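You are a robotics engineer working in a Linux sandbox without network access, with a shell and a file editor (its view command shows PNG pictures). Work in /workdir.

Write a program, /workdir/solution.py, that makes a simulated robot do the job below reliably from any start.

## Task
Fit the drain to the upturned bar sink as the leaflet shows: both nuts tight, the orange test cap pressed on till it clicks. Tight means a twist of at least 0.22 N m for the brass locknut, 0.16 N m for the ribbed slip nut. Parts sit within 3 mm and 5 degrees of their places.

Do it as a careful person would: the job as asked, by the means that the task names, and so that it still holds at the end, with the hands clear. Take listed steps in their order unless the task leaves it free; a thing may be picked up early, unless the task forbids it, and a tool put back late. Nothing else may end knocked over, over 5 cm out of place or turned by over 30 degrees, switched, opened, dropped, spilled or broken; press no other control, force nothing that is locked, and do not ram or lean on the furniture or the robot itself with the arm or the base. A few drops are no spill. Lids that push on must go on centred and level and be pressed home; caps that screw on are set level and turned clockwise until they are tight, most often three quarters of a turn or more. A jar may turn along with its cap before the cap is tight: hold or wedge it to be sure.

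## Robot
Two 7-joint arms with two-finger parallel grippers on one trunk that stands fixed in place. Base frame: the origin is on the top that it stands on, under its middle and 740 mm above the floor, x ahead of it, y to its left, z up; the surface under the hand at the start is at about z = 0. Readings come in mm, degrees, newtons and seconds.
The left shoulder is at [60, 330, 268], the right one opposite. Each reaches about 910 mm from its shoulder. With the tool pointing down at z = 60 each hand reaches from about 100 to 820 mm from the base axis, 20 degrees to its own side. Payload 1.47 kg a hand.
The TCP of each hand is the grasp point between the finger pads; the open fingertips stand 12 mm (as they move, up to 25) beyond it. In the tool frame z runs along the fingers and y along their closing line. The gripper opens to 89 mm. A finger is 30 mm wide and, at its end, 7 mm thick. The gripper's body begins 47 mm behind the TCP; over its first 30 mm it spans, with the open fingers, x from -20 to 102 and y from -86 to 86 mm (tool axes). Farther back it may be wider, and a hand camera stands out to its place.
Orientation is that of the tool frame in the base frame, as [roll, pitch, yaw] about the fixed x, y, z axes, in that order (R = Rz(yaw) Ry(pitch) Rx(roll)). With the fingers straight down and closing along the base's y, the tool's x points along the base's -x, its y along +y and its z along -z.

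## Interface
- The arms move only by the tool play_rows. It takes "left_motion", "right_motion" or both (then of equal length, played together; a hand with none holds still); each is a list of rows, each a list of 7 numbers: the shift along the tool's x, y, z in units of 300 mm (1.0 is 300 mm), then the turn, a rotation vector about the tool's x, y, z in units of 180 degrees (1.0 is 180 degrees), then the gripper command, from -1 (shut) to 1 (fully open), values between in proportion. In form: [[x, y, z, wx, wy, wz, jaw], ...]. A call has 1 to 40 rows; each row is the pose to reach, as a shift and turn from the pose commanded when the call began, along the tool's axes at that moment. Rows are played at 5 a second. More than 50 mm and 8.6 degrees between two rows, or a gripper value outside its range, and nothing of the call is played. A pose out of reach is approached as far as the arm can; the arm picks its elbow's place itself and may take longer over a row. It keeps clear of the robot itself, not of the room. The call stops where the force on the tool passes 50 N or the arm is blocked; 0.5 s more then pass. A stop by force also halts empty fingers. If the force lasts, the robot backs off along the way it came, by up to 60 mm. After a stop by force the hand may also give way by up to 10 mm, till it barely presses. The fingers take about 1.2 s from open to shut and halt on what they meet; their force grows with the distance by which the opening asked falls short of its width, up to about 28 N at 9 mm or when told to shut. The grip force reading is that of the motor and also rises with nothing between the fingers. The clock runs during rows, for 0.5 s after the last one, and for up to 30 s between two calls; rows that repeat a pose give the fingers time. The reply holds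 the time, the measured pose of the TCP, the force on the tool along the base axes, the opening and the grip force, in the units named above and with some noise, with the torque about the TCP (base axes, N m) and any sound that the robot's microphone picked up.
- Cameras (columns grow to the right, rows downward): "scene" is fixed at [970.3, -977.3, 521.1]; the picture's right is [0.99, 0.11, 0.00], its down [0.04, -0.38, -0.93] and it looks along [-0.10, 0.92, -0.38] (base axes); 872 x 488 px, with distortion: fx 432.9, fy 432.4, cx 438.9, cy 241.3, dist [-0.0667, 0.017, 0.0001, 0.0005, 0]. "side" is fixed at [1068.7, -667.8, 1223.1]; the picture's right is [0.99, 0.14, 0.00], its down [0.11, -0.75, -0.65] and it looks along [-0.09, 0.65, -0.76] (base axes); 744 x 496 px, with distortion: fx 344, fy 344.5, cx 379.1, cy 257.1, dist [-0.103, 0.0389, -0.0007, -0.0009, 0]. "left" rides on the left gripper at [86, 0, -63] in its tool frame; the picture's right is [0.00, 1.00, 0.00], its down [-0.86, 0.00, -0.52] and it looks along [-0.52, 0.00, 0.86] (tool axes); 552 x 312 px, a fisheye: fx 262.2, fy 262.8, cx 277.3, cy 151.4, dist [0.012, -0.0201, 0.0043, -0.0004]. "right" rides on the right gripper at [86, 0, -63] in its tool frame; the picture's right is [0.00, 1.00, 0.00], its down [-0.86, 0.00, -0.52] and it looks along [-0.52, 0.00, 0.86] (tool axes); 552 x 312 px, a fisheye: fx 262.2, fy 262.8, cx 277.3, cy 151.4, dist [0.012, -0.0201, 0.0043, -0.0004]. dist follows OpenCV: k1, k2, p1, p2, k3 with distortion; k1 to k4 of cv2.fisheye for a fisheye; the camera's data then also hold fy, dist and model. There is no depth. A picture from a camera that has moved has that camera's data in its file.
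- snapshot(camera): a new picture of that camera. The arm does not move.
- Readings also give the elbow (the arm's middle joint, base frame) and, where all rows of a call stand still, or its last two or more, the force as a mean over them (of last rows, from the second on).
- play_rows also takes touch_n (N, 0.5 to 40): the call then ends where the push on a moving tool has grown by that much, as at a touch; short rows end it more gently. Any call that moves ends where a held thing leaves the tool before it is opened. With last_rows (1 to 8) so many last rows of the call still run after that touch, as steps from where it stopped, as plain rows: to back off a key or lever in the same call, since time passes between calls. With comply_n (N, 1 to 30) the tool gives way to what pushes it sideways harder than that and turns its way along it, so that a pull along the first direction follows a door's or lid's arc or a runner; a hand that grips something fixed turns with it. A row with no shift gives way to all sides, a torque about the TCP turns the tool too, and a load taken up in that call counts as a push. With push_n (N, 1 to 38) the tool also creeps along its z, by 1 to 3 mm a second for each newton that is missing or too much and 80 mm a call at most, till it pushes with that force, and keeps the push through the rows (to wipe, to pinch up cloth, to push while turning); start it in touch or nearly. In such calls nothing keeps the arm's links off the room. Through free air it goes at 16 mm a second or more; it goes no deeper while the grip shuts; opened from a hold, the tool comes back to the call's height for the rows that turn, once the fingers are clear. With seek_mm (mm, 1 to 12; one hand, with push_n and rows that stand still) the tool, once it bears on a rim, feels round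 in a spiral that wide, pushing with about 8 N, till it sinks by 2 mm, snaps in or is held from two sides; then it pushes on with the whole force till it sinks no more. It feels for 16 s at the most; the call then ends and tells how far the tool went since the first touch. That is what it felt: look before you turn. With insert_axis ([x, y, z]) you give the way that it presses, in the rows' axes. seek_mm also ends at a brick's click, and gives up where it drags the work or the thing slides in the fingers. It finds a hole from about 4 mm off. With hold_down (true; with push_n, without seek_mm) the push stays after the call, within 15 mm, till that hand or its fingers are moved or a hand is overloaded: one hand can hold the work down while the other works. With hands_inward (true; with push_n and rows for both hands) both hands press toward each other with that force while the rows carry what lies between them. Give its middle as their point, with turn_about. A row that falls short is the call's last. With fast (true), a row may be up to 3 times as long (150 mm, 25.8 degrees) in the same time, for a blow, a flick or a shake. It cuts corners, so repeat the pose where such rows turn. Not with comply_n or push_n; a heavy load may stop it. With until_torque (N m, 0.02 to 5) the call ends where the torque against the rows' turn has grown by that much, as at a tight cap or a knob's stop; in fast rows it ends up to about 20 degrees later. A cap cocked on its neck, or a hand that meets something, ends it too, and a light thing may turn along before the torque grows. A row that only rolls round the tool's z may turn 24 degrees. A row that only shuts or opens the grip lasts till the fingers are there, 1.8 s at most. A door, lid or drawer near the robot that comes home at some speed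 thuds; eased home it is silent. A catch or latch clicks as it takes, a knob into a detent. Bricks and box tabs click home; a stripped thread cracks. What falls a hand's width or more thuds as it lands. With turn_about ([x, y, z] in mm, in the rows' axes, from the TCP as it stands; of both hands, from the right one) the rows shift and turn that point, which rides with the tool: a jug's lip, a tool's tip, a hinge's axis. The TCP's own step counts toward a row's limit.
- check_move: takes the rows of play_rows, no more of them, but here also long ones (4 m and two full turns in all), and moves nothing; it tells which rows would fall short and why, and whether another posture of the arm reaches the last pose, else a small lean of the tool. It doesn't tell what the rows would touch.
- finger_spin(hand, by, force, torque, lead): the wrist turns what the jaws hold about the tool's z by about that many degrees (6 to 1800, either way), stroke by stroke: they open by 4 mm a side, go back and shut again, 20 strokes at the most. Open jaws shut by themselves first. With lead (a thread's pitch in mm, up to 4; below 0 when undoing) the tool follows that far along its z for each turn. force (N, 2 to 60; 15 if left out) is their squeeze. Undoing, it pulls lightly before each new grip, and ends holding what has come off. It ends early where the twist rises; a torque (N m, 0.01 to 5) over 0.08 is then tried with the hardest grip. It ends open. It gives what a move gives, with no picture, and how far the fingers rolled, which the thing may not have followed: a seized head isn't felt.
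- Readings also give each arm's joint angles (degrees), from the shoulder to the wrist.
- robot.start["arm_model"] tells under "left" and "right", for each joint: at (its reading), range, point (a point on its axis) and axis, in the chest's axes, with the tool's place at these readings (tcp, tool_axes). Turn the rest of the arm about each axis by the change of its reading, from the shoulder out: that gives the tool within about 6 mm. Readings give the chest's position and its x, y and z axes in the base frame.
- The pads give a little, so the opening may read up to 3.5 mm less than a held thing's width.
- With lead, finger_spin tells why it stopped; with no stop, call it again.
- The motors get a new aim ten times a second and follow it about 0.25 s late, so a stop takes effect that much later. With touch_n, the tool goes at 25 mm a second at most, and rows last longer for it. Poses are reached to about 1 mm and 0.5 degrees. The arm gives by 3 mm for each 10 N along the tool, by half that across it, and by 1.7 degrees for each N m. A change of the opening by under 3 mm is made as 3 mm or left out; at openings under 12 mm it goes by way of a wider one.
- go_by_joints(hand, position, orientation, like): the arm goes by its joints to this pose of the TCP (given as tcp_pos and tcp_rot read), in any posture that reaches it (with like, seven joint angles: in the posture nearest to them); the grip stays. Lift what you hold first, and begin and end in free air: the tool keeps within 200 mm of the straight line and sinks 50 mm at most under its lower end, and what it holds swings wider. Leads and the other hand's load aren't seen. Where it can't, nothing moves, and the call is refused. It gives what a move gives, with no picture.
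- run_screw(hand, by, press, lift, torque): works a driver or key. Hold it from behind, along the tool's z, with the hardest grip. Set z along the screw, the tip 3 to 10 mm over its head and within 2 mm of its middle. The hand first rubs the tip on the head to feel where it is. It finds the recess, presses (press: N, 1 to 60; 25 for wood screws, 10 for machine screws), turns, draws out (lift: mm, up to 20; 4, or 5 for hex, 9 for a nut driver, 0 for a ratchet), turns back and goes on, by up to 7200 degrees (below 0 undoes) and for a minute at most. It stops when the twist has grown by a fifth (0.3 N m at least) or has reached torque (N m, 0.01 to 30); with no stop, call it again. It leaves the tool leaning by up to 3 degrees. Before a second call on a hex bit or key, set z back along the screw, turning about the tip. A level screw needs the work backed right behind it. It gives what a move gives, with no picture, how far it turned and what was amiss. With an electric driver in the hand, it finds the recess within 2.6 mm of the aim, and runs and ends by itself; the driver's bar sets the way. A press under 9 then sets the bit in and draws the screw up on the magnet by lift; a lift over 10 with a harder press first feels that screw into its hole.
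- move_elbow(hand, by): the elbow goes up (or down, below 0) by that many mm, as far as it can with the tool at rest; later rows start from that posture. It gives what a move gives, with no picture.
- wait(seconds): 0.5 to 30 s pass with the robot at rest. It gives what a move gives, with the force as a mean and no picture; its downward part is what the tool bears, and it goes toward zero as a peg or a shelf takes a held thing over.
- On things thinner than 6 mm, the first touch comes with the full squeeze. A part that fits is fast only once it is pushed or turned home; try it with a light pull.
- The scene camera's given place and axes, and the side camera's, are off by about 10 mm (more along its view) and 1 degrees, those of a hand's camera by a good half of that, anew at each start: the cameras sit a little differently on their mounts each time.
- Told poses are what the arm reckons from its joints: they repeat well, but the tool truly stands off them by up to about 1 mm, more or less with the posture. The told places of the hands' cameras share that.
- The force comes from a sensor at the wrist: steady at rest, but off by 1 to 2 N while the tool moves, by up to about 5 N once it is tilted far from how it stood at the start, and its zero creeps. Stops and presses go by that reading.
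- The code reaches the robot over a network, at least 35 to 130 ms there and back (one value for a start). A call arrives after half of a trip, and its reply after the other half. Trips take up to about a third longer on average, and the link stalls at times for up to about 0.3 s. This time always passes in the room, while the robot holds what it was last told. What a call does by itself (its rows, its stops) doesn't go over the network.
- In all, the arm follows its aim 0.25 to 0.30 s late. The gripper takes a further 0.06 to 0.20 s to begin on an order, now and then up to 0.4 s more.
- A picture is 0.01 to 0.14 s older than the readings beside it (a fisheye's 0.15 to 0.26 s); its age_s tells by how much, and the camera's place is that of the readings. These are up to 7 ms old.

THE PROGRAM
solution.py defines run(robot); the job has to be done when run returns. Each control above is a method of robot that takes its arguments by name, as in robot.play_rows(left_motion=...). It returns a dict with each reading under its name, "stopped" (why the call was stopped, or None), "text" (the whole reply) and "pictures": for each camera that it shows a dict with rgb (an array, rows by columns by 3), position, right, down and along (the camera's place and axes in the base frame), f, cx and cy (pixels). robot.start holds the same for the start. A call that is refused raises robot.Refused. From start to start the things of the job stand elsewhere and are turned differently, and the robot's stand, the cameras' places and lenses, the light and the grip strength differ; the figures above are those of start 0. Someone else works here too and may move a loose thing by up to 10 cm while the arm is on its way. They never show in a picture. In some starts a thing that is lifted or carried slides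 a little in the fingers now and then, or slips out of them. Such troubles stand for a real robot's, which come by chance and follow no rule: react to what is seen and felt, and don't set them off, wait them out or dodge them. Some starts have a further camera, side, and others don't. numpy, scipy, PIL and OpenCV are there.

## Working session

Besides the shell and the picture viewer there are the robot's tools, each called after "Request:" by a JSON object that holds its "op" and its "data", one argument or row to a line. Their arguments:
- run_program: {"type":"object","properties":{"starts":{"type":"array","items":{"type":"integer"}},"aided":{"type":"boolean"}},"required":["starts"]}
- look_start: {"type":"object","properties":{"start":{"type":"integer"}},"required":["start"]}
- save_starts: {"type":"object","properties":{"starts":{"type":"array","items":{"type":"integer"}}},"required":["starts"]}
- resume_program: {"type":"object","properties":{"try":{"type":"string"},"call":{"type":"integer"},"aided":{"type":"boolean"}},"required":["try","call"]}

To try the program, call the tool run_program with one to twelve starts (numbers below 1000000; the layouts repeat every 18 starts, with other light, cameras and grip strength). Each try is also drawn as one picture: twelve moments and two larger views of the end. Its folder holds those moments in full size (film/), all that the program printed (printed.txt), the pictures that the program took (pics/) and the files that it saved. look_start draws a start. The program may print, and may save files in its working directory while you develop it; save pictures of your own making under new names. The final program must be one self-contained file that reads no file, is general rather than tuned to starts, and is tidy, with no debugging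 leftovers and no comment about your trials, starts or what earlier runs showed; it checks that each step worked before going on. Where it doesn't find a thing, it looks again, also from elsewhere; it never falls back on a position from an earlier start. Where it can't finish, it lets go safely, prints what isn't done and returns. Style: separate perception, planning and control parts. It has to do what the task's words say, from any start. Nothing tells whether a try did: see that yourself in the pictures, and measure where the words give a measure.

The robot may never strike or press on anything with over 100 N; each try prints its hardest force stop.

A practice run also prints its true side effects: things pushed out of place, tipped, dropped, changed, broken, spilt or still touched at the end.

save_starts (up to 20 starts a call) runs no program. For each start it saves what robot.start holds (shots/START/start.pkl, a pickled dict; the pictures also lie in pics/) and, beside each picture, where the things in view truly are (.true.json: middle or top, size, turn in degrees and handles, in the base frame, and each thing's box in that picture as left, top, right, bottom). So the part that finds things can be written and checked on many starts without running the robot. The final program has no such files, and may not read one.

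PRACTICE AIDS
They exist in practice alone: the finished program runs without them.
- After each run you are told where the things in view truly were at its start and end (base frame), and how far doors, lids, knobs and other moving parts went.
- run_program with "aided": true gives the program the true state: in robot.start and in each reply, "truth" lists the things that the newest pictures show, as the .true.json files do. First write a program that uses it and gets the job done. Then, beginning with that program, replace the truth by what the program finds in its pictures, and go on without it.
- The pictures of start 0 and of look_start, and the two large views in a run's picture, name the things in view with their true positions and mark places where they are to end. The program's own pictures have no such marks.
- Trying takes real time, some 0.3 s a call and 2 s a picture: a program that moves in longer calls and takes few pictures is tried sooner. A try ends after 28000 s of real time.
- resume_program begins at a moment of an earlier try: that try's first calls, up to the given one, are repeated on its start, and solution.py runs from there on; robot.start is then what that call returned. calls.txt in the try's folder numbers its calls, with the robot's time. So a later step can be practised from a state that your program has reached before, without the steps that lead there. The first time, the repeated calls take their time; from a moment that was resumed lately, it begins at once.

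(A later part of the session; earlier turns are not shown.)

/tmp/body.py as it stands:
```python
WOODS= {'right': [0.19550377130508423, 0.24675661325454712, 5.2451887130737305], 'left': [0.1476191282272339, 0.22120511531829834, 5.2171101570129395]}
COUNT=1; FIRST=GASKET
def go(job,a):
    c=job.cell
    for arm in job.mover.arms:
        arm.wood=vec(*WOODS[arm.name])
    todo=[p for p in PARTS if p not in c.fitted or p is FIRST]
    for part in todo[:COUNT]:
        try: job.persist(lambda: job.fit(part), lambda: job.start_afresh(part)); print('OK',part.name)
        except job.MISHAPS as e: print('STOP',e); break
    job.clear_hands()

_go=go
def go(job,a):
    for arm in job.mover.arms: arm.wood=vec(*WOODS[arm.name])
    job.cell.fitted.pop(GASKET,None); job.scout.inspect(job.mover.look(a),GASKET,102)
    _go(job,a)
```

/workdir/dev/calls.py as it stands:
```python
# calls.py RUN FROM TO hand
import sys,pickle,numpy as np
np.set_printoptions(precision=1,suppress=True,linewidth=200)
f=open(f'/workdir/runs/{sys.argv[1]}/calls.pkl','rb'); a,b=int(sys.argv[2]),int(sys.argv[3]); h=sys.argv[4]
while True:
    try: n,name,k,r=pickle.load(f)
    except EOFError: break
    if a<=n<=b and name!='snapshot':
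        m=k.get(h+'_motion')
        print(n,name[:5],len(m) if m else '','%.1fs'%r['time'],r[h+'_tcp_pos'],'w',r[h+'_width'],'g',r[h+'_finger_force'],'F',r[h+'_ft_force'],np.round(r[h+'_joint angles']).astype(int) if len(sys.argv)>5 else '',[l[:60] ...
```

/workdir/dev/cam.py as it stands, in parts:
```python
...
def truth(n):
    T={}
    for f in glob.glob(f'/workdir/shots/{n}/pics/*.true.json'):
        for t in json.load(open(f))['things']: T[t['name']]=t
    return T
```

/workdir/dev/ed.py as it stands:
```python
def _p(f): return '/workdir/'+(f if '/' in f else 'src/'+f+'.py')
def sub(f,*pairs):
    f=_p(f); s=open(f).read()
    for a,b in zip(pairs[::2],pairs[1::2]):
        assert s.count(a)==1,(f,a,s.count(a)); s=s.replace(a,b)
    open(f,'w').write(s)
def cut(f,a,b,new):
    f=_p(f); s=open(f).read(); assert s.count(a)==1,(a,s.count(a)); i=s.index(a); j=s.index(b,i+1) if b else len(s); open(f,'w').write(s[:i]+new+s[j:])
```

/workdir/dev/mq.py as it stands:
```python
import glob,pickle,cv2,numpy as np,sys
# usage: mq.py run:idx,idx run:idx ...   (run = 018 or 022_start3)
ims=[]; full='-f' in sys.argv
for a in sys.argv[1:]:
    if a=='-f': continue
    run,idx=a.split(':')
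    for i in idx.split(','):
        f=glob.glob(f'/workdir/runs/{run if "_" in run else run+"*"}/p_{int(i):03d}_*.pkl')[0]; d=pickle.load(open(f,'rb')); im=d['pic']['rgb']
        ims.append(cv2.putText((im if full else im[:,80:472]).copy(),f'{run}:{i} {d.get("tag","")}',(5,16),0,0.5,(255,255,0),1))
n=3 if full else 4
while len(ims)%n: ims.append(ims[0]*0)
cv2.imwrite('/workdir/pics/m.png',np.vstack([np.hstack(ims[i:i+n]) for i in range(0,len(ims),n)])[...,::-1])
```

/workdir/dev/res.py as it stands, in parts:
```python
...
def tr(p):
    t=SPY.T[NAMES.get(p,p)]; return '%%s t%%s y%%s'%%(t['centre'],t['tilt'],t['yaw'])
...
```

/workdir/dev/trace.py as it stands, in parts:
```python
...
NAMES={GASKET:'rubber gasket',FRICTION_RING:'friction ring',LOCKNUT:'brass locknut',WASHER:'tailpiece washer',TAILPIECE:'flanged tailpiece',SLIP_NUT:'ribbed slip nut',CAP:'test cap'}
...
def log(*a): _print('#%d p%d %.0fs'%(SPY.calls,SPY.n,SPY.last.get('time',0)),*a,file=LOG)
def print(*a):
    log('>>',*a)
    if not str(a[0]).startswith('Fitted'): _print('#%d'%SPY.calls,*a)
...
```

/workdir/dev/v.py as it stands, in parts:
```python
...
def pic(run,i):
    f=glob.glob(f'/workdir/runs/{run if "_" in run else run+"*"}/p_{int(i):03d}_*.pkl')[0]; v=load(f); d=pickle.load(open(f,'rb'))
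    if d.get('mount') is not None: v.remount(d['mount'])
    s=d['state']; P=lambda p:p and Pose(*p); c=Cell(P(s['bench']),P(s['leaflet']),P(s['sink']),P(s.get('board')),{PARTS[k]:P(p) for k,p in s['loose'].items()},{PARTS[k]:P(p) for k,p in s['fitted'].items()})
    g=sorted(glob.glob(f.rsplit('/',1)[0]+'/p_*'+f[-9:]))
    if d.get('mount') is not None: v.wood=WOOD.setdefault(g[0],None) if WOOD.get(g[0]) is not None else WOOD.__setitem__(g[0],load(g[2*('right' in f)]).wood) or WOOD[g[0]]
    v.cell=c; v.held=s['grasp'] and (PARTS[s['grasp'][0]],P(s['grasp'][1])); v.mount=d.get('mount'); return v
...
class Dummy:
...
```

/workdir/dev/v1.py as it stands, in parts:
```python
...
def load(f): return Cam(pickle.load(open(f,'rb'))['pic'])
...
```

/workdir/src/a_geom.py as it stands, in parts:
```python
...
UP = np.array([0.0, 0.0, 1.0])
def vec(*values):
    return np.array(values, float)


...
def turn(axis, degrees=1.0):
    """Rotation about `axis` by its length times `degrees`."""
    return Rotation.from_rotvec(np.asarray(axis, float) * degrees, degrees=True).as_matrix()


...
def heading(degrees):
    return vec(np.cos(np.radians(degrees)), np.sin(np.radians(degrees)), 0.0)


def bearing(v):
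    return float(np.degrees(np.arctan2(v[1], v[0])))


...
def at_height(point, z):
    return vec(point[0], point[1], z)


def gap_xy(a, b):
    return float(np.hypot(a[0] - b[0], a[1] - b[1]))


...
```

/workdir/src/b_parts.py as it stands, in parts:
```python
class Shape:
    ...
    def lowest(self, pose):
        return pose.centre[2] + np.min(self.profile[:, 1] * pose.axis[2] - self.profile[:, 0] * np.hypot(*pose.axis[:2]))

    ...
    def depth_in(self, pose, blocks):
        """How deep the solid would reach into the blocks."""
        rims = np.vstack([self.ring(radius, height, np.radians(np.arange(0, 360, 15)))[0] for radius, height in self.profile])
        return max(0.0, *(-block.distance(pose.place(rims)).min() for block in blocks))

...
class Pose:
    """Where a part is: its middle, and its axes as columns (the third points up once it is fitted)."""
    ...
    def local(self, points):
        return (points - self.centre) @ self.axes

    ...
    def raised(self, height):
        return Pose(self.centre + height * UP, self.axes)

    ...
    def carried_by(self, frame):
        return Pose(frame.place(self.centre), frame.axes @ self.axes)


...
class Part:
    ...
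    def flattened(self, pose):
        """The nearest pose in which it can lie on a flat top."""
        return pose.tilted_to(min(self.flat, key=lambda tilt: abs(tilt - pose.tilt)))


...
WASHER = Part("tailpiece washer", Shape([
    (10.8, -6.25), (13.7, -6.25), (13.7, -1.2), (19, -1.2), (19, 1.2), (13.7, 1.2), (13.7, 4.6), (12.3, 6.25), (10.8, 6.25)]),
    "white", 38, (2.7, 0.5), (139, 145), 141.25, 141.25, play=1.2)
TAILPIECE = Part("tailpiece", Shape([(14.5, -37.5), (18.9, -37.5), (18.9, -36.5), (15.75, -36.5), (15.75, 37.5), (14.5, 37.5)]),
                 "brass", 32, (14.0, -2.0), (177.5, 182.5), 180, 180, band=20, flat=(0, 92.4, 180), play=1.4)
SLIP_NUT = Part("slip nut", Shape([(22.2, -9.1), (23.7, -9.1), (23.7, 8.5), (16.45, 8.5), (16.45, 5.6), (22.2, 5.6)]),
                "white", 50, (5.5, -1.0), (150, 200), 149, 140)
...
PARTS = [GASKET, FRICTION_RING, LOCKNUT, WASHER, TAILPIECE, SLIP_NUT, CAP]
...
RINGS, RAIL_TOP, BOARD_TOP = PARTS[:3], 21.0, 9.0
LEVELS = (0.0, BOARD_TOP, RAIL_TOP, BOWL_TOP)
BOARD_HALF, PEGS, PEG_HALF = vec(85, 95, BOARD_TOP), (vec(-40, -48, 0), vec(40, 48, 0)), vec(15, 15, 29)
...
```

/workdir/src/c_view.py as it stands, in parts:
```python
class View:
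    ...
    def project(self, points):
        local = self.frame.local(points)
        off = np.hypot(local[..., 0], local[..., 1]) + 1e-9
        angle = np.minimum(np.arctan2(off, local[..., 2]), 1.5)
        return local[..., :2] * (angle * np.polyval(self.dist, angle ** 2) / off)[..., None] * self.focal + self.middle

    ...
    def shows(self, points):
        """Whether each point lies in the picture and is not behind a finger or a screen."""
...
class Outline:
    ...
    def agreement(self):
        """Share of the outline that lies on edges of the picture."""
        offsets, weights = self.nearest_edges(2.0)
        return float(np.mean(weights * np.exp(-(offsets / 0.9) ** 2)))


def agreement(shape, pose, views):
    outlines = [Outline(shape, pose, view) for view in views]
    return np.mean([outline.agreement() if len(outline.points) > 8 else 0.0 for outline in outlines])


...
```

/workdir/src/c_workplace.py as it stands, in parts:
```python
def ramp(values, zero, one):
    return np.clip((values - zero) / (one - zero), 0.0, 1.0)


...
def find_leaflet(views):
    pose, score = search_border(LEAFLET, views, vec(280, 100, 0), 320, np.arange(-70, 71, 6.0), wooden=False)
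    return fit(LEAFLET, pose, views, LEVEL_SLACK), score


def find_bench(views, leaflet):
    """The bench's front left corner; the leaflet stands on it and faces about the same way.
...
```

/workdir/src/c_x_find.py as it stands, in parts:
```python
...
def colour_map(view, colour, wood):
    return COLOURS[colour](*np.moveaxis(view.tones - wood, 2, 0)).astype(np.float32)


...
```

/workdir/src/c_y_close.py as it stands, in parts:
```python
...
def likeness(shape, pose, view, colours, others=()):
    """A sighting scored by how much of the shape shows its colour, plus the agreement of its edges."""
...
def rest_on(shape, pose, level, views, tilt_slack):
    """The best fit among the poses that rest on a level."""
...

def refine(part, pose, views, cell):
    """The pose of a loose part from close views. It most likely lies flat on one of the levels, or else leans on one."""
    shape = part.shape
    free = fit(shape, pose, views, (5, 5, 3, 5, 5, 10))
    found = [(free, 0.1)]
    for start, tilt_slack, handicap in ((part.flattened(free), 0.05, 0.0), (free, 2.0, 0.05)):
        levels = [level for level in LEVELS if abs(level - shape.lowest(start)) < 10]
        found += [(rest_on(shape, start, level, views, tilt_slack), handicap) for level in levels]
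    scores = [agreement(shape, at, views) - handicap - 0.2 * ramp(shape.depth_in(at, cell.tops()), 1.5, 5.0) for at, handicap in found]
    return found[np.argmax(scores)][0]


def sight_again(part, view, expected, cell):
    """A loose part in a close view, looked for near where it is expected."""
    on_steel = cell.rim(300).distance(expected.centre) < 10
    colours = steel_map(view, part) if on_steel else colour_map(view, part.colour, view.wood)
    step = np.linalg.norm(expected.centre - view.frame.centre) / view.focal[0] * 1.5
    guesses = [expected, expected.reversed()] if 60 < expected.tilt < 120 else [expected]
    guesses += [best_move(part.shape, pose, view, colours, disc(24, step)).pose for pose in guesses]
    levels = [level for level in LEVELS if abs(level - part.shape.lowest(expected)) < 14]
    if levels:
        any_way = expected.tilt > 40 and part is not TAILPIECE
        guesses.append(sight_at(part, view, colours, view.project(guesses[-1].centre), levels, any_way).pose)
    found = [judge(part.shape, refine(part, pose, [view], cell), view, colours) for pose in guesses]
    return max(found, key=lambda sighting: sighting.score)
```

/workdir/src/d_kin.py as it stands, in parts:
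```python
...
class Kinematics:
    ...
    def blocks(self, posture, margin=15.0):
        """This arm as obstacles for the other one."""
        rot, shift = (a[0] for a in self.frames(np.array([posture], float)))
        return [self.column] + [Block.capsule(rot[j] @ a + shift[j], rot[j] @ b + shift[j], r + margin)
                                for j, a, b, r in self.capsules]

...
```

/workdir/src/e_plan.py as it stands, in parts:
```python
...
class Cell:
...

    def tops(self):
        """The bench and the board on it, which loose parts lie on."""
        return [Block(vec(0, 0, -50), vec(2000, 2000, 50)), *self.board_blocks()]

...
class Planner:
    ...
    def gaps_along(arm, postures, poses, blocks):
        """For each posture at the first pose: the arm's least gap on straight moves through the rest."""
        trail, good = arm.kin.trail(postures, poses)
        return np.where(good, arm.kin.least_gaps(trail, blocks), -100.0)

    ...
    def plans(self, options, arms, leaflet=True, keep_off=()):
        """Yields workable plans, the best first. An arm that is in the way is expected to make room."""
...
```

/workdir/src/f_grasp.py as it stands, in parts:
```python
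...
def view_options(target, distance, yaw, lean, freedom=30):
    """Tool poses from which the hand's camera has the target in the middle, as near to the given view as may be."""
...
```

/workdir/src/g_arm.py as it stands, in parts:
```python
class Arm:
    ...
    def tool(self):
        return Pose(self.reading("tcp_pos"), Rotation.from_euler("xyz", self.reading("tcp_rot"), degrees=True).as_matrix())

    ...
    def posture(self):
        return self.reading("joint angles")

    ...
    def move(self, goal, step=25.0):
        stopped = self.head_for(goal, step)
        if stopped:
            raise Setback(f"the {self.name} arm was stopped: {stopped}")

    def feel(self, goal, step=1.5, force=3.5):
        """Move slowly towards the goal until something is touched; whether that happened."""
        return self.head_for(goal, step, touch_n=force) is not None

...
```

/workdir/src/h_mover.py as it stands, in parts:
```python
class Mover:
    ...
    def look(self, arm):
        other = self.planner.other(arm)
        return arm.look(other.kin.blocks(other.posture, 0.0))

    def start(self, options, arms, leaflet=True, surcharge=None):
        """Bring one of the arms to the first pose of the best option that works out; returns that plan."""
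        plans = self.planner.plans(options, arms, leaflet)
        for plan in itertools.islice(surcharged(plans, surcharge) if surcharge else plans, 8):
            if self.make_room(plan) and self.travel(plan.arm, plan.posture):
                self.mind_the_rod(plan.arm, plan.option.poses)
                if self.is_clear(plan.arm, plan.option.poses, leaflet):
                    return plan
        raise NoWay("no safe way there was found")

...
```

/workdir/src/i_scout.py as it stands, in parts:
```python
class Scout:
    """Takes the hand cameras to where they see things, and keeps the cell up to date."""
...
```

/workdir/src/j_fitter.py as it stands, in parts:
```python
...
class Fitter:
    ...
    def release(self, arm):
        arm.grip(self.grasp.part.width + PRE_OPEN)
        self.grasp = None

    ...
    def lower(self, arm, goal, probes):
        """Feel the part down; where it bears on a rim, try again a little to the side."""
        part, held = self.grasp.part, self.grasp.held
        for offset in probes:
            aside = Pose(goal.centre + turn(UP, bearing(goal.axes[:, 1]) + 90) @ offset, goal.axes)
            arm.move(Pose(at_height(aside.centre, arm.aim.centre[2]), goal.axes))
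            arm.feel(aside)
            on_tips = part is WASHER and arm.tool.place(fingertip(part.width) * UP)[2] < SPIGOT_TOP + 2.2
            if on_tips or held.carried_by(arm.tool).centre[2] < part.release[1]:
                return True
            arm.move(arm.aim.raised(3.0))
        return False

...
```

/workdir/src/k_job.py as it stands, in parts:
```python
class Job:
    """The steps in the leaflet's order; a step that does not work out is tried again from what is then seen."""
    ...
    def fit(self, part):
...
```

```bash
cd /workdir; python dev/mq.py 054_start130:45,46,47,48,49,50; cat > /tmp/a1.py <<'EOF'
exec(open('/workdir/dev/v.py').read())
v=pic('054_start125',2); r=Dummy(); r.start=v.read; j=Job(r); c=j.cell
c.sink=Pose(vec(445.3,40.2,140),turn(UP,48)); c.leaflet=Pose(vec(274.7,306,0),turn(UP,-40))
m=j.mover; print([a.posture for a in m.arms],m.left.tool.centre)
o=view_options(c.sink.centre,300,0,24,60)
for p in itertools.islice(m.planner.plans(o,[m.right]),8):
    print(round(p.cost),round(p.option.cost),p.posture.round(),p.option.poses[0].centre,m.planner.gaps_along(p.arm,p.posture[None],p.option.poses,m.left.kin.blocks(m.left.posture)))
EOF
python /tmp/a1.py; python dev/calls.py 054_start130 446 452 left
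```

```text
[array([ 95.8,  -8.7, -39.1,  81. , -30.6,  87.4,  52.7]), array([  69.3,  -28.1,  -28.3,  116.3,  -12.8,   88.8, -135.8])] [362.5 149.6 370.2]
1 0 [ 97.  -5. -43. 108. -25.  64.  63.] [429.75  40.2  345.13] [-27.38]
6 4 [ 95.   2. -42. 101. -23.  70.  75.] [430.28  44.23 345.13] [-38.16]
6 4 [ 96. -10. -43. 113. -25.  58.  48.] [430.28  36.17 345.13] [-23.9]
8 6 [ 85.  10. -44.  91.  -1.  72.  42.] [472.74  40.2  343.88] [4.82]
8 6 [ 94. -14. -30. 120. -45.  62.  82.] [387.44  40.2  337.41] [-38.59]
8 7 [ 96.  -5. -42. 113. -27.  58.  65.] [425.26  40.2  309.41] [-33.32]
11 9 [ 93.   9. -40.  93. -19.  77.  86.] [431.83  47.98 345.13] [-46.39]
10 9 [ 96. -14. -45. 116. -23.  53.  31.] [431.83  32.42 345.13] [-27.99]
446 play_ 1 647.9s [420.4, 21.9, 237.8] w 50.0 g 26.5 F [-0.1, 0.5, 0.2]  
447 play_ 31 649.4s [420.3, 21.8, 235.4] w 50.0 g 26.4 F [-0.1, 0.7, 0.8]  ['stopped in row 5 (left hand): the force on the tool changed ']
448 play_ 1 650.3s [420.3, 21.9, 238.3] w 50.0 g 26.3 F [-0.1, 0.2, 0.2]  
449 play_ 1 651.1s [418.4, 23.3, 238.4] w 50.0 g 26.5 F [-0.2, 0.1, 0.4]  
450 play_ 32 658.3s [418.6, 23.7, 191.0] w 50.0 g 26.5 F [-0.2, 0.4, 0.2]  
451 play_ 1 659.5s [418.6, 23.6, 191.1] w 64.8 g 0.1 F [-0.3, 0.3, 0.3]  ['heard: thud']
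452 play_ 5 661.2s [418.4, -28.2, 277.8] w 64.8 g 0.0 F [-0.1, 0.0, 0.0]  
```

View /workdir/pics/m.png

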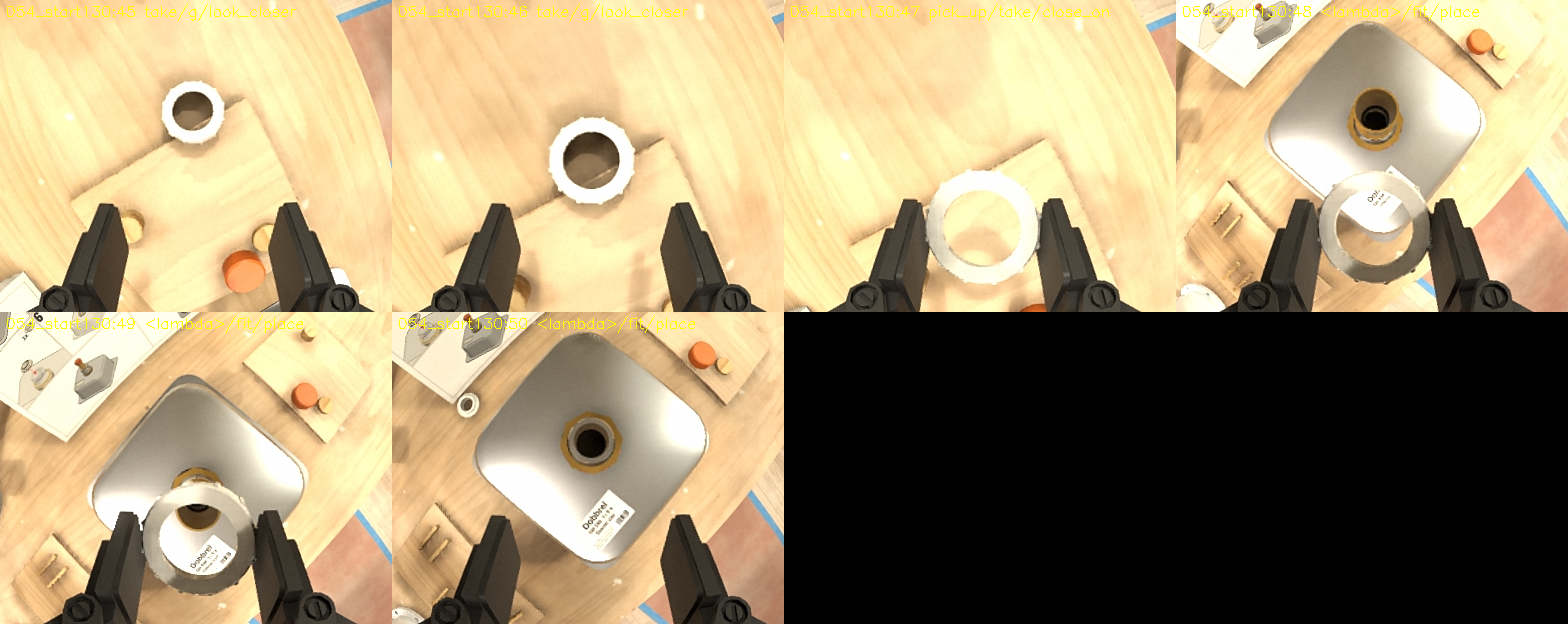

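```bash
cd /workdir; sed -n 447,452p runs/054_start130/calls.txt | cut -c1-150; cat > /tmp/b.py <<'EOF'
def go(job,a):
    def rep(tag):
        job.mover.look(a); _print(tag,a.tool.centre,a.force,'|',tr(TAILPIECE),'|',tr(SLIP_NUT),'|',tr(WASHER) if NAMES[WASHER] in SPY.T else '')
    rep('start')
    for z in (3,3,6,10,10,15):
        a.feel(a.aim.raised(-z)); rep(z)
    job.fitter.release(a); rep('open')
EOF
python dev/res.py 054_start130 49 /tmp/b.py
```

```text
447 649.4 s play_rows
448 650.3 s play_rows
449 651.1 s play_rows
450 658.3 s play_rows
451 659.5 s play_rows
452 661.2 s play_rows
call 428
```

Request:
{"op": "resume_program", "data": {
  "try": "054_start130",
  "call": 449,
  "aided": true
}}

```text
start 130: the program ran to its end; ended at 671 s after 23 calls; force stops 0; side effects: none; picture: runs/055_start130/film.png
truly, at the start (base frame, mm): upturned bar sink middle [420.0, 36.0, 70.0], turned 51.0 degrees; rubber gasket middle [280.0, -229.0, 23.0], turned 45.0 degrees; friction ring middle [174.0, -221.0, 22.0], turned 45.0 degrees; tailpiece washer middle [680.0, 70.0, 6.0], turned -172.0 degrees; flanged tailpiece middle [476.0, 290.0, 17.0], turned -126.0 degrees; brass locknut middle [168.0, -115.0, 27.0], turned 45.0 degrees; ribbed slip nut middle [718.0, 267.0, 15.0], turned -118.0 degrees; test cap middle [588.0, 177.0, 19.0], turned 101.0 degrees; leaflet middle [281.0, 324.0, 133.0], turned 46.0 degrees; pipe board middle [618.0, 230.0, 15.0], turned 47.0 degrees
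truly, at the end (base frame, mm): upturned bar sink middle [419.0, 35.0, 70.0], turned 51.0 degrees; rubber gasket middle [419.0, 35.0, 102.0], turned -172.0 degrees; tailpiece washer middle [420.0, 35.0, 141.0], turned 157.0 degrees; flanged tailpiece middle [420.0, 35.0, 180.0], turned -75.0 degrees; brass locknut middle [419.0, 35.0, 111.0], turned 8.0 degrees; ribbed slip nut middle [421.0, 36.0, 207.0], turned -53.0 degrees; test cap middle [588.0, 177.0, 19.0], turned 101.0 degrees; leaflet middle [281.0, 324.0, 133.0], turned 46.0 degrees; pipe board middle [618.0, 230.0, 15.0], turned 47.0 degrees; ring board middle [199.0, -196.0, 11.0], turned 45.0 degrees
start [418.7  23.4 238.3] [-0.3  0.2  0.4] | [419.0, 35.0, 180.0] t0 y-75.0 | [419.0, 33.0, 217.0] t6 y-48.0 | [420.0, 35.0, 141.0] t0 y157.0
3 [418.7  23.3 235.2] [0.  0.5 0.2] | [419.0, 35.0, 180.0] t0 y-75.0 | [419.0, 33.0, 214.0] t6 y-48.0 | [420.0, 35.0, 141.0] t0 y157.0
3 [418.7  23.4 234.2] [-0.2  0.4  0.5] | [419.0, 35.0, 180.0] t0 y-75.0 | [419.0, 33.0, 213.0] t6 y-48.0 | [420.0, 35.0, 141.0] t0 y157.0
6 [418.7  23.5 234.1] [0.1 0.3 0.1] | [419.0, 35.0, 180.0] t0 y-75.0 | [419.0, 34.0, 213.0] t6 y-48.0 | [420.0, 35.0, 141.0] t0 y157.0
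10 [418.3  23.9 232.9] [0.  0.8 0.6] | [419.0, 35.0, 180.0] t0 y-75.0 | [419.0, 34.0, 211.0] t6 y-48.0 | [420.0, 35.0, 141.0] t0 y157.0
10 [418.6  24.2 232.5] [0.  0.6 0.3] | [419.0, 35.0, 180.0] t0 y-75.0 | [419.0, 34.0, 211.0] t6 y-48.0 | [420.0, 35.0, 141.0] t0 y157.0
15 [418.8  24.3 231.9] [-0.1  0.7  0.4] | [420.0, 35.0, 180.0] t0 y-75.0 | [419.0, 35.0, 211.0] t6 y-48.0 | [420.0, 35.0, 141.0] t0 y157.0
open [417.8  23.8 231.7] [0.  0.4 0.1] | [420.0, 35.0, 180.0] t0 y-75.0 | [421.0, 36.0, 207.0] t18 y-53.0 | [420.0, 35.0, 141.0] t0 y157.0
```

```bash
cd /workdir; cat > /tmp/a2.py <<'EOF'
exec(open('/workdir/dev/v.py').read())
P=SLIP_NUT
vs=[pic('054_start130',i) for i in (45,46)]; c=vs[1].cell; print('board',c.board and (c.board.centre,bearing(c.board.axes[:,0])))
t=vec(*vs[0].truth[NAMES[P]]['centre'])
if c.board: print('local',c.board.local(t))
for a in range(0,360,45):
    q=fit(P.shape,Pose(t,turn(heading(a),15)),vs,(2,2,0.3,2,2,5)); print(a,q.centre,round(q.tilt),round(bearing(q.axis)),round(agreement(P.shape,q,vs),3))
q=refine(P,c.loose[P],vs,c); print('refine',q.centre,q.tilt,agreement(P.shape,q,vs))
for i in (47,48,49):
    v=pic('054_start130',i); col=colour_map(v,P.colour,v.wood); tc=vec(*v.truth[NAMES[P]]['centre']); out=[]
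    for ang in (20,25,30,35,40,45):
        p=Pose(tc,v.tool.axes@turn((0,180-ang,0))); q=fit(P.shape,p,[v],(1,1,1.5,0.3,0.3,0.3))
        out.append('%d:%.2f/%.2f'%(ang,agreement(P.shape,q,[v]),likeness(P.shape,q,v,col).score))
    print(i,'true tilt',v.truth[NAMES[P]]['tilt'],'tool',round(180-v.tool.tilt),out)
EOF
python /tmp/a2.py
```

```text
board (array([617.48, 230.64,  -0.  ]), 47.07436861365185)
local [ 95.09 -48.84  15.  ]
0 [719.16 269.73  14.98] 11 -79 0.439
45 [718.34 269.35  15.01] 13 -38 0.469
90 [718.07 268.52  14.96] 15 3 0.49
135 [718.18 267.73  14.95] 16 46 0.525
180 [719.38 266.99  15.  ] 15 87 0.45
225 [720.25 267.41  14.99] 13 129 0.413
270 [720.58 268.68  15.01] 14 177 0.416
315 [719.68 269.44  15.03] 12 -133 0.382
refine [719.68 268.37  18.09] 0.0009460659571820786 0.40531778138377994
47 true tilt 15 tool 24 ['20:0.23/1.23', '25:0.27/1.27', '30:0.27/1.27', '35:0.38/1.38', '40:0.36/1.36', '45:0.35/1.35']
48 true tilt 11 tool 30 ['20:0.31/1.29', '25:0.33/1.31', '30:0.39/1.37', '35:0.40/1.37', '40:0.46/1.43', '45:0.46/1.43']
49 true tilt 7 tool 32 ['20:0.35/1.28', '25:0.39/1.32', '30:0.37/1.29', '35:0.35/1.27', '40:0.39/1.32', '45:0.38/1.32']
```

```bash
cd /workdir; sed -n '/def find_bench/,/^def /p' src/c_workplace.py; cat > /tmp/a3.py <<'EOF'
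exec(open('/workdir/dev/v.py').read())
R=[]
for d in sorted(glob.glob('/workdir/runs/0[3-9]*_start*')):
    f=d+'/p_001_right.pkl'
    try: r=pickle.load(open(f,'rb'))['read']
    except: continue
    t={t['name']:t for t in r.get('truth',[])}.get('upturned bar sink')
    if t and r['time']<30: R.append((round(gap_xy(r['left_tcp_pos'],t['centre'])),d[-8:],[round(x) for x in r['left_tcp_pos']]))
print(len(R),sorted(R)[:8])
for run in ('054_start125','054_start130','054_start120','054_start123','054_start127','054_start128','054_start129','054_start131'):
    vs=[pic(run,i) for i in (1,2)]; L=find_leaflet(vs)[0]; t0=time.time(); b=find_bench(vs,L)
    ref=pic(run,12).cell.bench; print(run,b.centre,round(bearing(b.axes[:,0]),1),ref and (b.centre-ref.centre,round(bearing(ref.axes[:,0]),1)),round(time.time()-t0,1))
EOF
python /tmp/a3.py
```

```text
def find_bench(views, leaflet):
    """The bench's front left corner; the leaflet stands on it and faces about the same way.

    The floor and the cupboards beside it may be of wood too, so its two ends are found by their edges alone.
    """
    middle, yaw = leaflet.place(vec(520, 620, 0)), bearing(leaflet.axes[:, 0])
    rough = search_border(BENCH, views, middle, 260, yaw + np.arange(-16, 17, 2.0), wooden=True)[0]
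    rough = fit(BENCH, rough, views, LEVEL_SLACK)
    shifted = [Pose(rough.place(vec(0, y, 0)), rough.axes) for y in range(-400, 401, 4)]
    return fit(BENCH, max(shifted, key=lambda pose: agreement(BENCH, pose, views)), views, LEVEL_SLACK)


def find_sink(views, middle):
60 [(137, 'start125', [362, 150, 370]), (178, 'start107', [344, 187, 388]), (191, 'start130', [404, 226, 359]), (223, 'start122', [306, 245, 406]), (227, '_start86', [304, 248, 406]), (230, '3_start2', [301, 250, 405]), (230, '_start58', [381, 263, 322]), (238, 'start104', [296, 256, 401])]
054_start125 [1041.19  347.64    0.  ] -44.2 None 0.8
054_start130 [1029.93  331.93    0.  ] -45.1 (array([0.11, 8.34, 0.  ]), -44.9) 0.8
054_start120 [699.16 695.43   0.  ] 0.5 (array([-1.12, -7.52, -0.  ]), 0.1) 0.9
054_start123 [698.91 663.35  -0.  ] -0.2 (array([ 7.33,  6.15, -0.01]), 0.7) 0.9
054_start127 [675.65 447.76  -0.  ] 0.5 (array([ -17.31, -207.99,   -0.  ]), 0.5) 0.9
054_start128 [717.15 702.31   0.  ] -0.3 (array([17.23, -0.76,  0.  ]), 0.0) 0.9
054_start129 [689.93 437.23   0.  ] -0.1 (array([  -2.73, -218.61,   -0.  ]), 0.5) 1.0
054_start131 [700.29 652.02   0.  ] 0.0 (array([ 6.34, -3.74, -0.  ]), 0.3) 0.9
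```

```bash
cd /workdir; cat > /tmp/e7.py <<'EOF'
exec(open('/workdir/dev/ed.py').read())
sub('h_mover','''        plans = self.planner.plans(options, arms, leaflet)
''','''        waiting = [] if self.cell.unhooked else self.left.kin.blocks(self.left.posture)
        plans = self.planner.plans(options, arms, leaflet, keep_off=waiting)
''')
cut('c_y_close','def refine(','def sight_again','''def refine(part, pose, views, cell):
    """The pose of a loose part from close views. It most likely lies flat on one of the levels, or else leans on one."""
    shape = part.shape
    free = fit(shape, pose, views, (5, 5, 3, 5, 5, 10))
    flat, beyond = part.flattened(free), cell.beyond_board(free.centre)
    found, starts = [(free, 0.1)], [(flat, 0.05, 0.0), (free, 2.0, 0.05)]
    overhangs = 3 < np.linalg.norm(beyond) < shape.radius
    if overhangs:
        starts.append((Pose(flat.centre, turn(heading(bearing(beyond) + 90), 14) @ flat.axes), 2.0, 0.03))
    for start, tilt_slack, handicap in starts:
        levels = [level for level in LEVELS if abs(level - shape.lowest(start)) < 10]
        found += [(rest_on(shape, start, level, views, tilt_slack), handicap + 0.1 * (overhangs and level == BOARD_TOP)) for level in levels]
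    scores = [agreement(shape, at, views) - handicap - 0.2 * ramp(shape.depth_in(at, cell.tops()), 1.5, 5.0) for at, handicap in found]
    return found[np.argmax(scores)][0]


''')
sub('e_plan','''    def tops(self):''','''    def beyond_board(self, point):
        """The level step from the nearest point of the board to this one."""
        if self.board is None:
            return np.zeros(3)
        local = self.board.local(at_height(point, 0))
        return self.board.axes @ (local - np.clip(local, -BOARD_HALF, BOARD_HALF))

    def tops(self):''')
sub('j_fitter','arm.move(arm.aim.raised(3.0))\n        return False','arm.move(arm.aim.raised(6.0 if part is SLIP_NUT else 3.0))\n        return False')
EOF
python /tmp/e7.py; cat > /tmp/a1.py <<'EOF'
exec(open('/workdir/dev/v.py').read())
v=pic('054_start125',2); r=Dummy(); r.start=v.read; j=Job(r); c=j.cell
c.sink=Pose(vec(445.3,40.2,140),turn(UP,48)); c.leaflet=Pose(vec(274.7,306,0),turn(UP,-40))
m=j.mover
for sh in (0,30,60):
  c.sink=Pose(vec(445.3-0.6*sh,40.2+0.8*sh,140),turn(UP,48))
  for d,yaw,lean in Scout.SPIGOT_VIEWS:
    p=next(m.planner.plans(view_options(c.sink.centre,d,yaw,lean,60),[m.right],keep_off=m.left.kin.blocks(m.left.posture)),None)
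    print(sh,d,yaw,lean,p and (round(p.cost),round(p.option.cost),round(bearing(p.option.poses[0].axes[:,0])),round(180-p.option.poses[0].tilt)))
# leaning parts over all recent runs
import re
for d in sorted(glob.glob('/workdir/runs/05[04]_start*')):
    L=open(d+'/log.txt').read().split('\n')
    for k,l in enumerate(L):
        mm=re.match(r'#\d+ p(\d+) .*sight_again (tailpiece washer|slip nut|test cap) .*\] t(\d+) y',l)
        if mm and 3<int(mm[3])<40 and 'nearby_grasp' in L[k+2] and 'feel' in L[k+3]:
            i=int(mm[1]); P=[p for p in PARTS if p.name==mm[2]][0]; vs=[pic(d[14:],n) for n in (i-1,i)]
            if vs[0].tag!=vs[1].tag or P not in vs[1].cell.loose: continue
            q=refine(P,vs[1].cell.loose[P],vs,vs[1].cell); t=vs[1].truth[NAMES[P]]
            print(d[-8:],P.name[-6:],'true',t['tilt'],'was',L[k+1].split('] t')[1].split()[0],'now %.0f'%q.tilt,(q.centre-vec(*t['centre'])).round(1))
EOF
python /tmp/a1.py
```

```text
0 300 0 24 (16, 12, 0, 0)
0 190 -70 0 (11, 6, -70, 12)
0 190 20 0 (23, 16, 5, 24)
0 190 110 12 (16, 6, 110, 24)
30 300 0 24 (20, 12, 0, 0)
30 190 -70 0 (16, 6, -70, 12)
30 190 20 0 (33, 24, -40, 12)
30 190 110 12 (19, 12, 110, 36)
60 300 0 24 (49, 16, -15, 0)
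60 190 -70 0 (17, 12, -70, 24)
60 190 20 0 (35, 30, -40, 24)
60 190 110 12 (35, 19, 110, 36)
start109 washer true 8 was 8.2 now 9 [ 1.1 -1.5  0.6]
start111 st cap true 18 was 18.3 now 18 [-0.3 -0.4 -0.7]
start112 ip nut true 15 was 19.3 now 18 [1.2 1.2 1.1]
start113 washer true 28 was 25.9 now 26 [-1.3 -0.2  0.6]
start113 st cap true 18 was 19.0 now 18 [-1.1  0.1 -0.9]
start115 ip nut true 11 was 10.7 now 11 [-0.8  0.5  0.7]
start119 st cap true 18 was 18.1 now 18 [ 0.8  0.  -0.8]
start120 ip nut true 14 was 13.5 now 13 [ 0.1 -0.4  0.4]
start121 washer true 6 was 5.9 now 6 [-0.6  0.5 -0.4]
start127 washer true 8 was 8.3 now 9 [ 0.4 -0.8  0.5]
start129 st cap true 18 was 19.5 now 19 [ 0.2 -0.4 -0.3]
start130 ip nut true 15 was 0.0 now 17 [0.2 0.6 0.2]
start131 washer true 28 was 27.5 now 27 [-4.  -0.1  0.8]
start131 washer true 26 was 26.0 now 26 [-1.3 -0.1 -1.3]
start131 st cap true 18 was 18.6 now 19 [ 0.3  0.8 -0.5]
```

```bash
cd /workdir; cat > dev/crop.py <<'EOF'
# crop.py PARTINDEX RUN:i,j ... -> pics/m.png, crops round the true part
exec(open('/workdir/dev/v.py').read())
ims=[]; size=int(globals().get('SIZE',90))
for a in sys.argv[1:]:
    if a.isdigit(): P=PARTS[int(a)]; continue
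    if a[0]=='s': size=int(a[1:]); continue
    run,idx=a.split(':')
    for i in idx.split(','):
        v=pic(run,i); t=v.truth.get(NAMES[P])
        if not t: continue
        c=np.clip(v.project(vec(*t['centre'])).round().astype(int),-100,650); h=size//2
        im=cv2.copyMakeBorder(v.image.astype(np.uint8),400,600,400,400,0)[c[1]+400-h:c[1]+400+h,c[0]+400-h:c[0]+400+h]
        im=cv2.resize(im,(220,220),interpolation=cv2.INTER_CUBIC); cv2.putText(im,'%s:%s t%s'%(run.split('start')[1],i,t['tilt']),(2,14),0,0.5,(0,255,0),1); ims.append(im)
ims+=[ims[0]*0]*(-len(ims)%7)
cv2.imwrite('/workdir/pics/m.png',np.vstack([np.hstack(ims[i:i+7]) for i in range(0,len(ims),7)])[...,::-1])
EOF
for r in 0:133 1:168 3:115 6:88 11:128 3:94 11:100; do awk -v p=${r#*:} '{n=substr($2,2)+0} n>=p && n<p+12 && /sight_again|sight_held/' runs/053_start${r%:*}/log.txt | cut -c1-130 | head -4; done; python dev/crop.py 6 053_start0:134,135,136 053_start1:170,171 053_start6:90,91 053_start11:130,131 053_start3:117,118 053_start11:125,126 053_start0:131 5 053_start3:99,100,104,105,92,91 053_start7:76 3 053_start11:102,103,104,97,98,99
```

```text
#872 p135 1428s sight_again test cap [478.1 366.1  18.7] t0.0 y0 s=1.61| err [-1.9  1.1 -0.3] t180 y173.0 
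#878 p136 1435s sight_again test cap [480.1 365.2  21. ] t0.5 y-0 s=1.64| err [0.1 0.2 2. ] t180 y173.0 
#887 p137 1449s sight_held test cap from [ 0.  -0.  18.2] ax-11.9 to [-0.1  0.  18. ] t165.4 y-30 s=1.48 ax-14.3 | err [-2.3  0.1 
#1010 p170 1668s sight_again test cap [651.1 309.8   9.7] t0.0 y0 s=1.53| err [-1.9  0.8 -0.3] t180 y107.0 
#1014 p171 1672s sight_again test cap [650.9 310.2   9.7] t0.0 y0 s=1.51| err [-2.1  1.2 -0.3] t180 y107.0 
#1024 p172 1686s sight_held test cap from [-0.2 -0.  18.7] ax-11.8 to [-1.8  0.2 20.5] t166.0 y-33 s=1.51 ax-13.8 | err [-3.5  0.1
#833 p117 1150s sight_again test cap [658.7 366.    9.7] t0.0 y0 s=1.50| err [-0.3  1.  -0.3] t180 y-161.0 
#839 p118 1156s sight_again test cap [658.3 365.9   9.7] t0.0 y0 s=1.53| err [-0.7  0.9 -0.3] t180 y-161.0 
#849 p119 1169s sight_held test cap from [ 0.6 -0.  18.4] ax-11.7 to [ 0.6 -0.1 18.7] t167.2 y-40 s=1.36 ax-12.6 | err [-0.6  0.4 
#666 p91 1011s sight_again test cap [471.7 180.3   9.7] t0.0 y0 s=1.47| err [-0.3 -2.7 -2.3] t175 y-42.0 
#672 p92 1017s sight_again test cap [472.2 183.7  13.7] t6.1 y0 s=1.55| err [0.2 0.7 1.7] t175 y-42.0 
#682 p93 1032s sight_held test cap from [ 0. -0. 18.] ax-11.8 to [-0.1 -0.1 17.4] t165.6 y90 s=1.47 ax-14.1 | err [-1.4 -0.6 -0. ]
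#886 p131 1295s sight_again test cap [489.1  68.8 109.7] t0.0 y0 s=1.50| err [ 1.1  0.8 -0.3] t180 y-22.0 
#892 p132 1301s sight_again test cap [489.2  68.2 111.9] t0.3 y-0 s=1.53| err [1.2 0.2 1.9] t180 y-22.0 
#902 p133 1314s sight_held test cap from [ 0.2 -0.  17.8] ax-0.2 to [ 0.1 -1.  17.2] t178.3 y-82 s=1.52 ax1.7 | err [-0.8 -1.1 -0.
#685 p96 945s sight_again slip nut [424.6 261.8   9.1] t0.0 y-0 s=0.78| err [-2.4 -0.2  0.1] t180 y110.0 
#697 p98 966s sight_again slip nut [428.1 263.2  18.1] t0.0 y-0 s=1.21| err [1.1 1.2 9.1] t180 y110.0 
#703 p99 972s sight_again slip nut [428.1 261.8  10. ] t2.1 y-0 s=0.96| err [ 1.1 -0.2  1. ] t180 y110.0 
#737 p104 1017s sight_again slip nut [429.1 262.2  18.1] t0.0 y-1 s=1.27| err [2.1 0.2 9.1] t180 y110.0 
#662 p102 968s sight_again tailpiece washer [563.2 274.9  15.2] t0.0 y-0 s=1.28| err [ 0.2 -1.1  0.2] t180 y105.0 
#669 p103 977s sight_again tailpiece washer [563.1 275.1  15.2] t0.0 y-0 s=1.31| err [ 0.1 -0.9  0.2] t180 y105.0 
#675 p104 986s sight_again tailpiece washer [563.  275.1  15.3] t0.0 y-0 s=1.31| err [-0.  -0.9  0.3] t180 y105.0 
#679 p105 990s sight_again tailpiece washer [562.8 275.4  15.3] t0.0 y-0 s=1.26| err [-0.2 -0.6  0.3] t180 y105.0 
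```

View /workdir/pics/m.png

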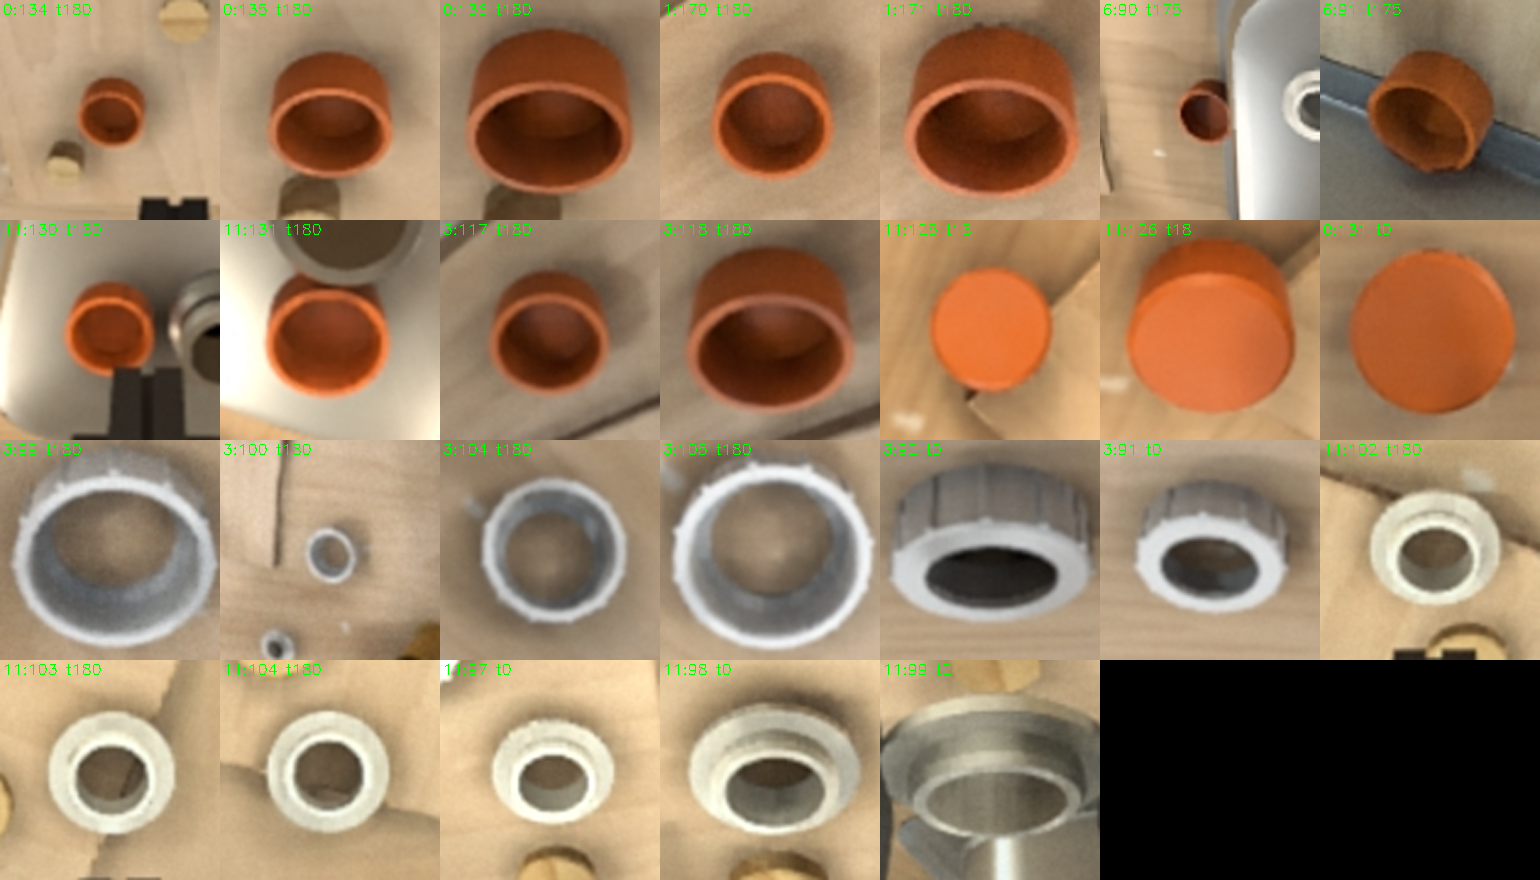

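```bash
cd /workdir; cat > /tmp/a4.py <<'EOF'
exec(open('/workdir/dev/v.py').read())
import re,collections
R=collections.defaultdict(list)
for d in sorted(glob.glob('/workdir/runs/053_start*'))+sorted(glob.glob('/workdir/runs/054_start12*')):
    for l in open(d+'/log.txt'):
        mm=re.match(r'#\d+ p(\d+) .*sight_(again|held) (tailpiece washer|slip nut|test cap) .*\] t(\d+)( y\S+)? *(\[\d+s\])?$',l)
        if not mm: continue
        P=[p for p in PARTS if p.name==mm[3]][0]; v=pic(d[14:],int(mm[1])); t=v.truth.get(NAMES[P])
        if not t or (mm[2]=='again' and 4<t['tilt']<176): continue
        up=t['tilt']<90; c=vec(*t['centre'])
        if mm[2]=='held':
            if not v.held or 'close_on' not in v.tag: continue
            base=Pose(c,v.held[1].carried_by(v.tool).axes)
        else: base=Pose(c)
        if not v.shows(c[None]+vec(0,0,8))[0]: continue
        a=[agreement(P.shape,fit(P.shape,Pose(c,base.axes@turn((k,0,0))),[v],(1.5,1.5,0.7,1,1,1),reaches=(3,2,1.5)),[v]) for k in (0,180)]
        R[P.name,mm[2],'up' if up else 'DOWN'].append(a[0]-a[1])
for k in sorted(R): x=np.sort(R[k]); print(k,len(x),np.round(x if len(x)<14 else np.percentile(x,[0,5,15,50,85,100]),2))
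EOF
python /tmp/a4.py; python - <<'EOF'
exec(open('/workdir/dev/lib.py').read())
print(start(0)['arm_model']['right']['range'])
EOF
```

```text
('slip nut', 'again', 'DOWN') 9 [-0.07 -0.07 -0.07 -0.07 -0.06 -0.06 -0.04 -0.04 -0.04]
('slip nut', 'again', 'up') 44 [0.22 0.24 0.26 0.34 0.43 0.55]
('slip nut', 'held', 'DOWN') 1 [-0.1]
('slip nut', 'held', 'up') 21 [0.18 0.21 0.26 0.34 0.38 0.4 ]
('tailpiece washer', 'again', 'DOWN') 4 [-0.13 -0.13 -0.11 -0.1 ]
('tailpiece washer', 'again', 'up') 50 [-0.18 -0.14 -0.13 -0.1  -0.07 -0.03]
('tailpiece washer', 'held', 'DOWN') 1 [0.01]
('tailpiece washer', 'held', 'up') 18 [-0.08 -0.07 -0.06 -0.03  0.04  0.15]
('test cap', 'again', 'DOWN') 8 [-0.19 -0.14 -0.14 -0.1  -0.07 -0.06 -0.04  0.03]
('test cap', 'again', 'up') 29 [0.1  0.11 0.14 0.21 0.24 0.44]
('test cap', 'held', 'DOWN') 5 [-0.27 -0.16 -0.15 -0.11 -0.08]
('test cap', 'held', 'up') 16 [0.09 0.22 0.29 0.33 0.5  0.52]
[[-175.0, 175.0], [-116.0, 118.0], [-175.0, 175.0], [-3.0, 181.0], [-175.0, 175.0], [-95.0, 178.0], [-175.0, 175.0]]
```

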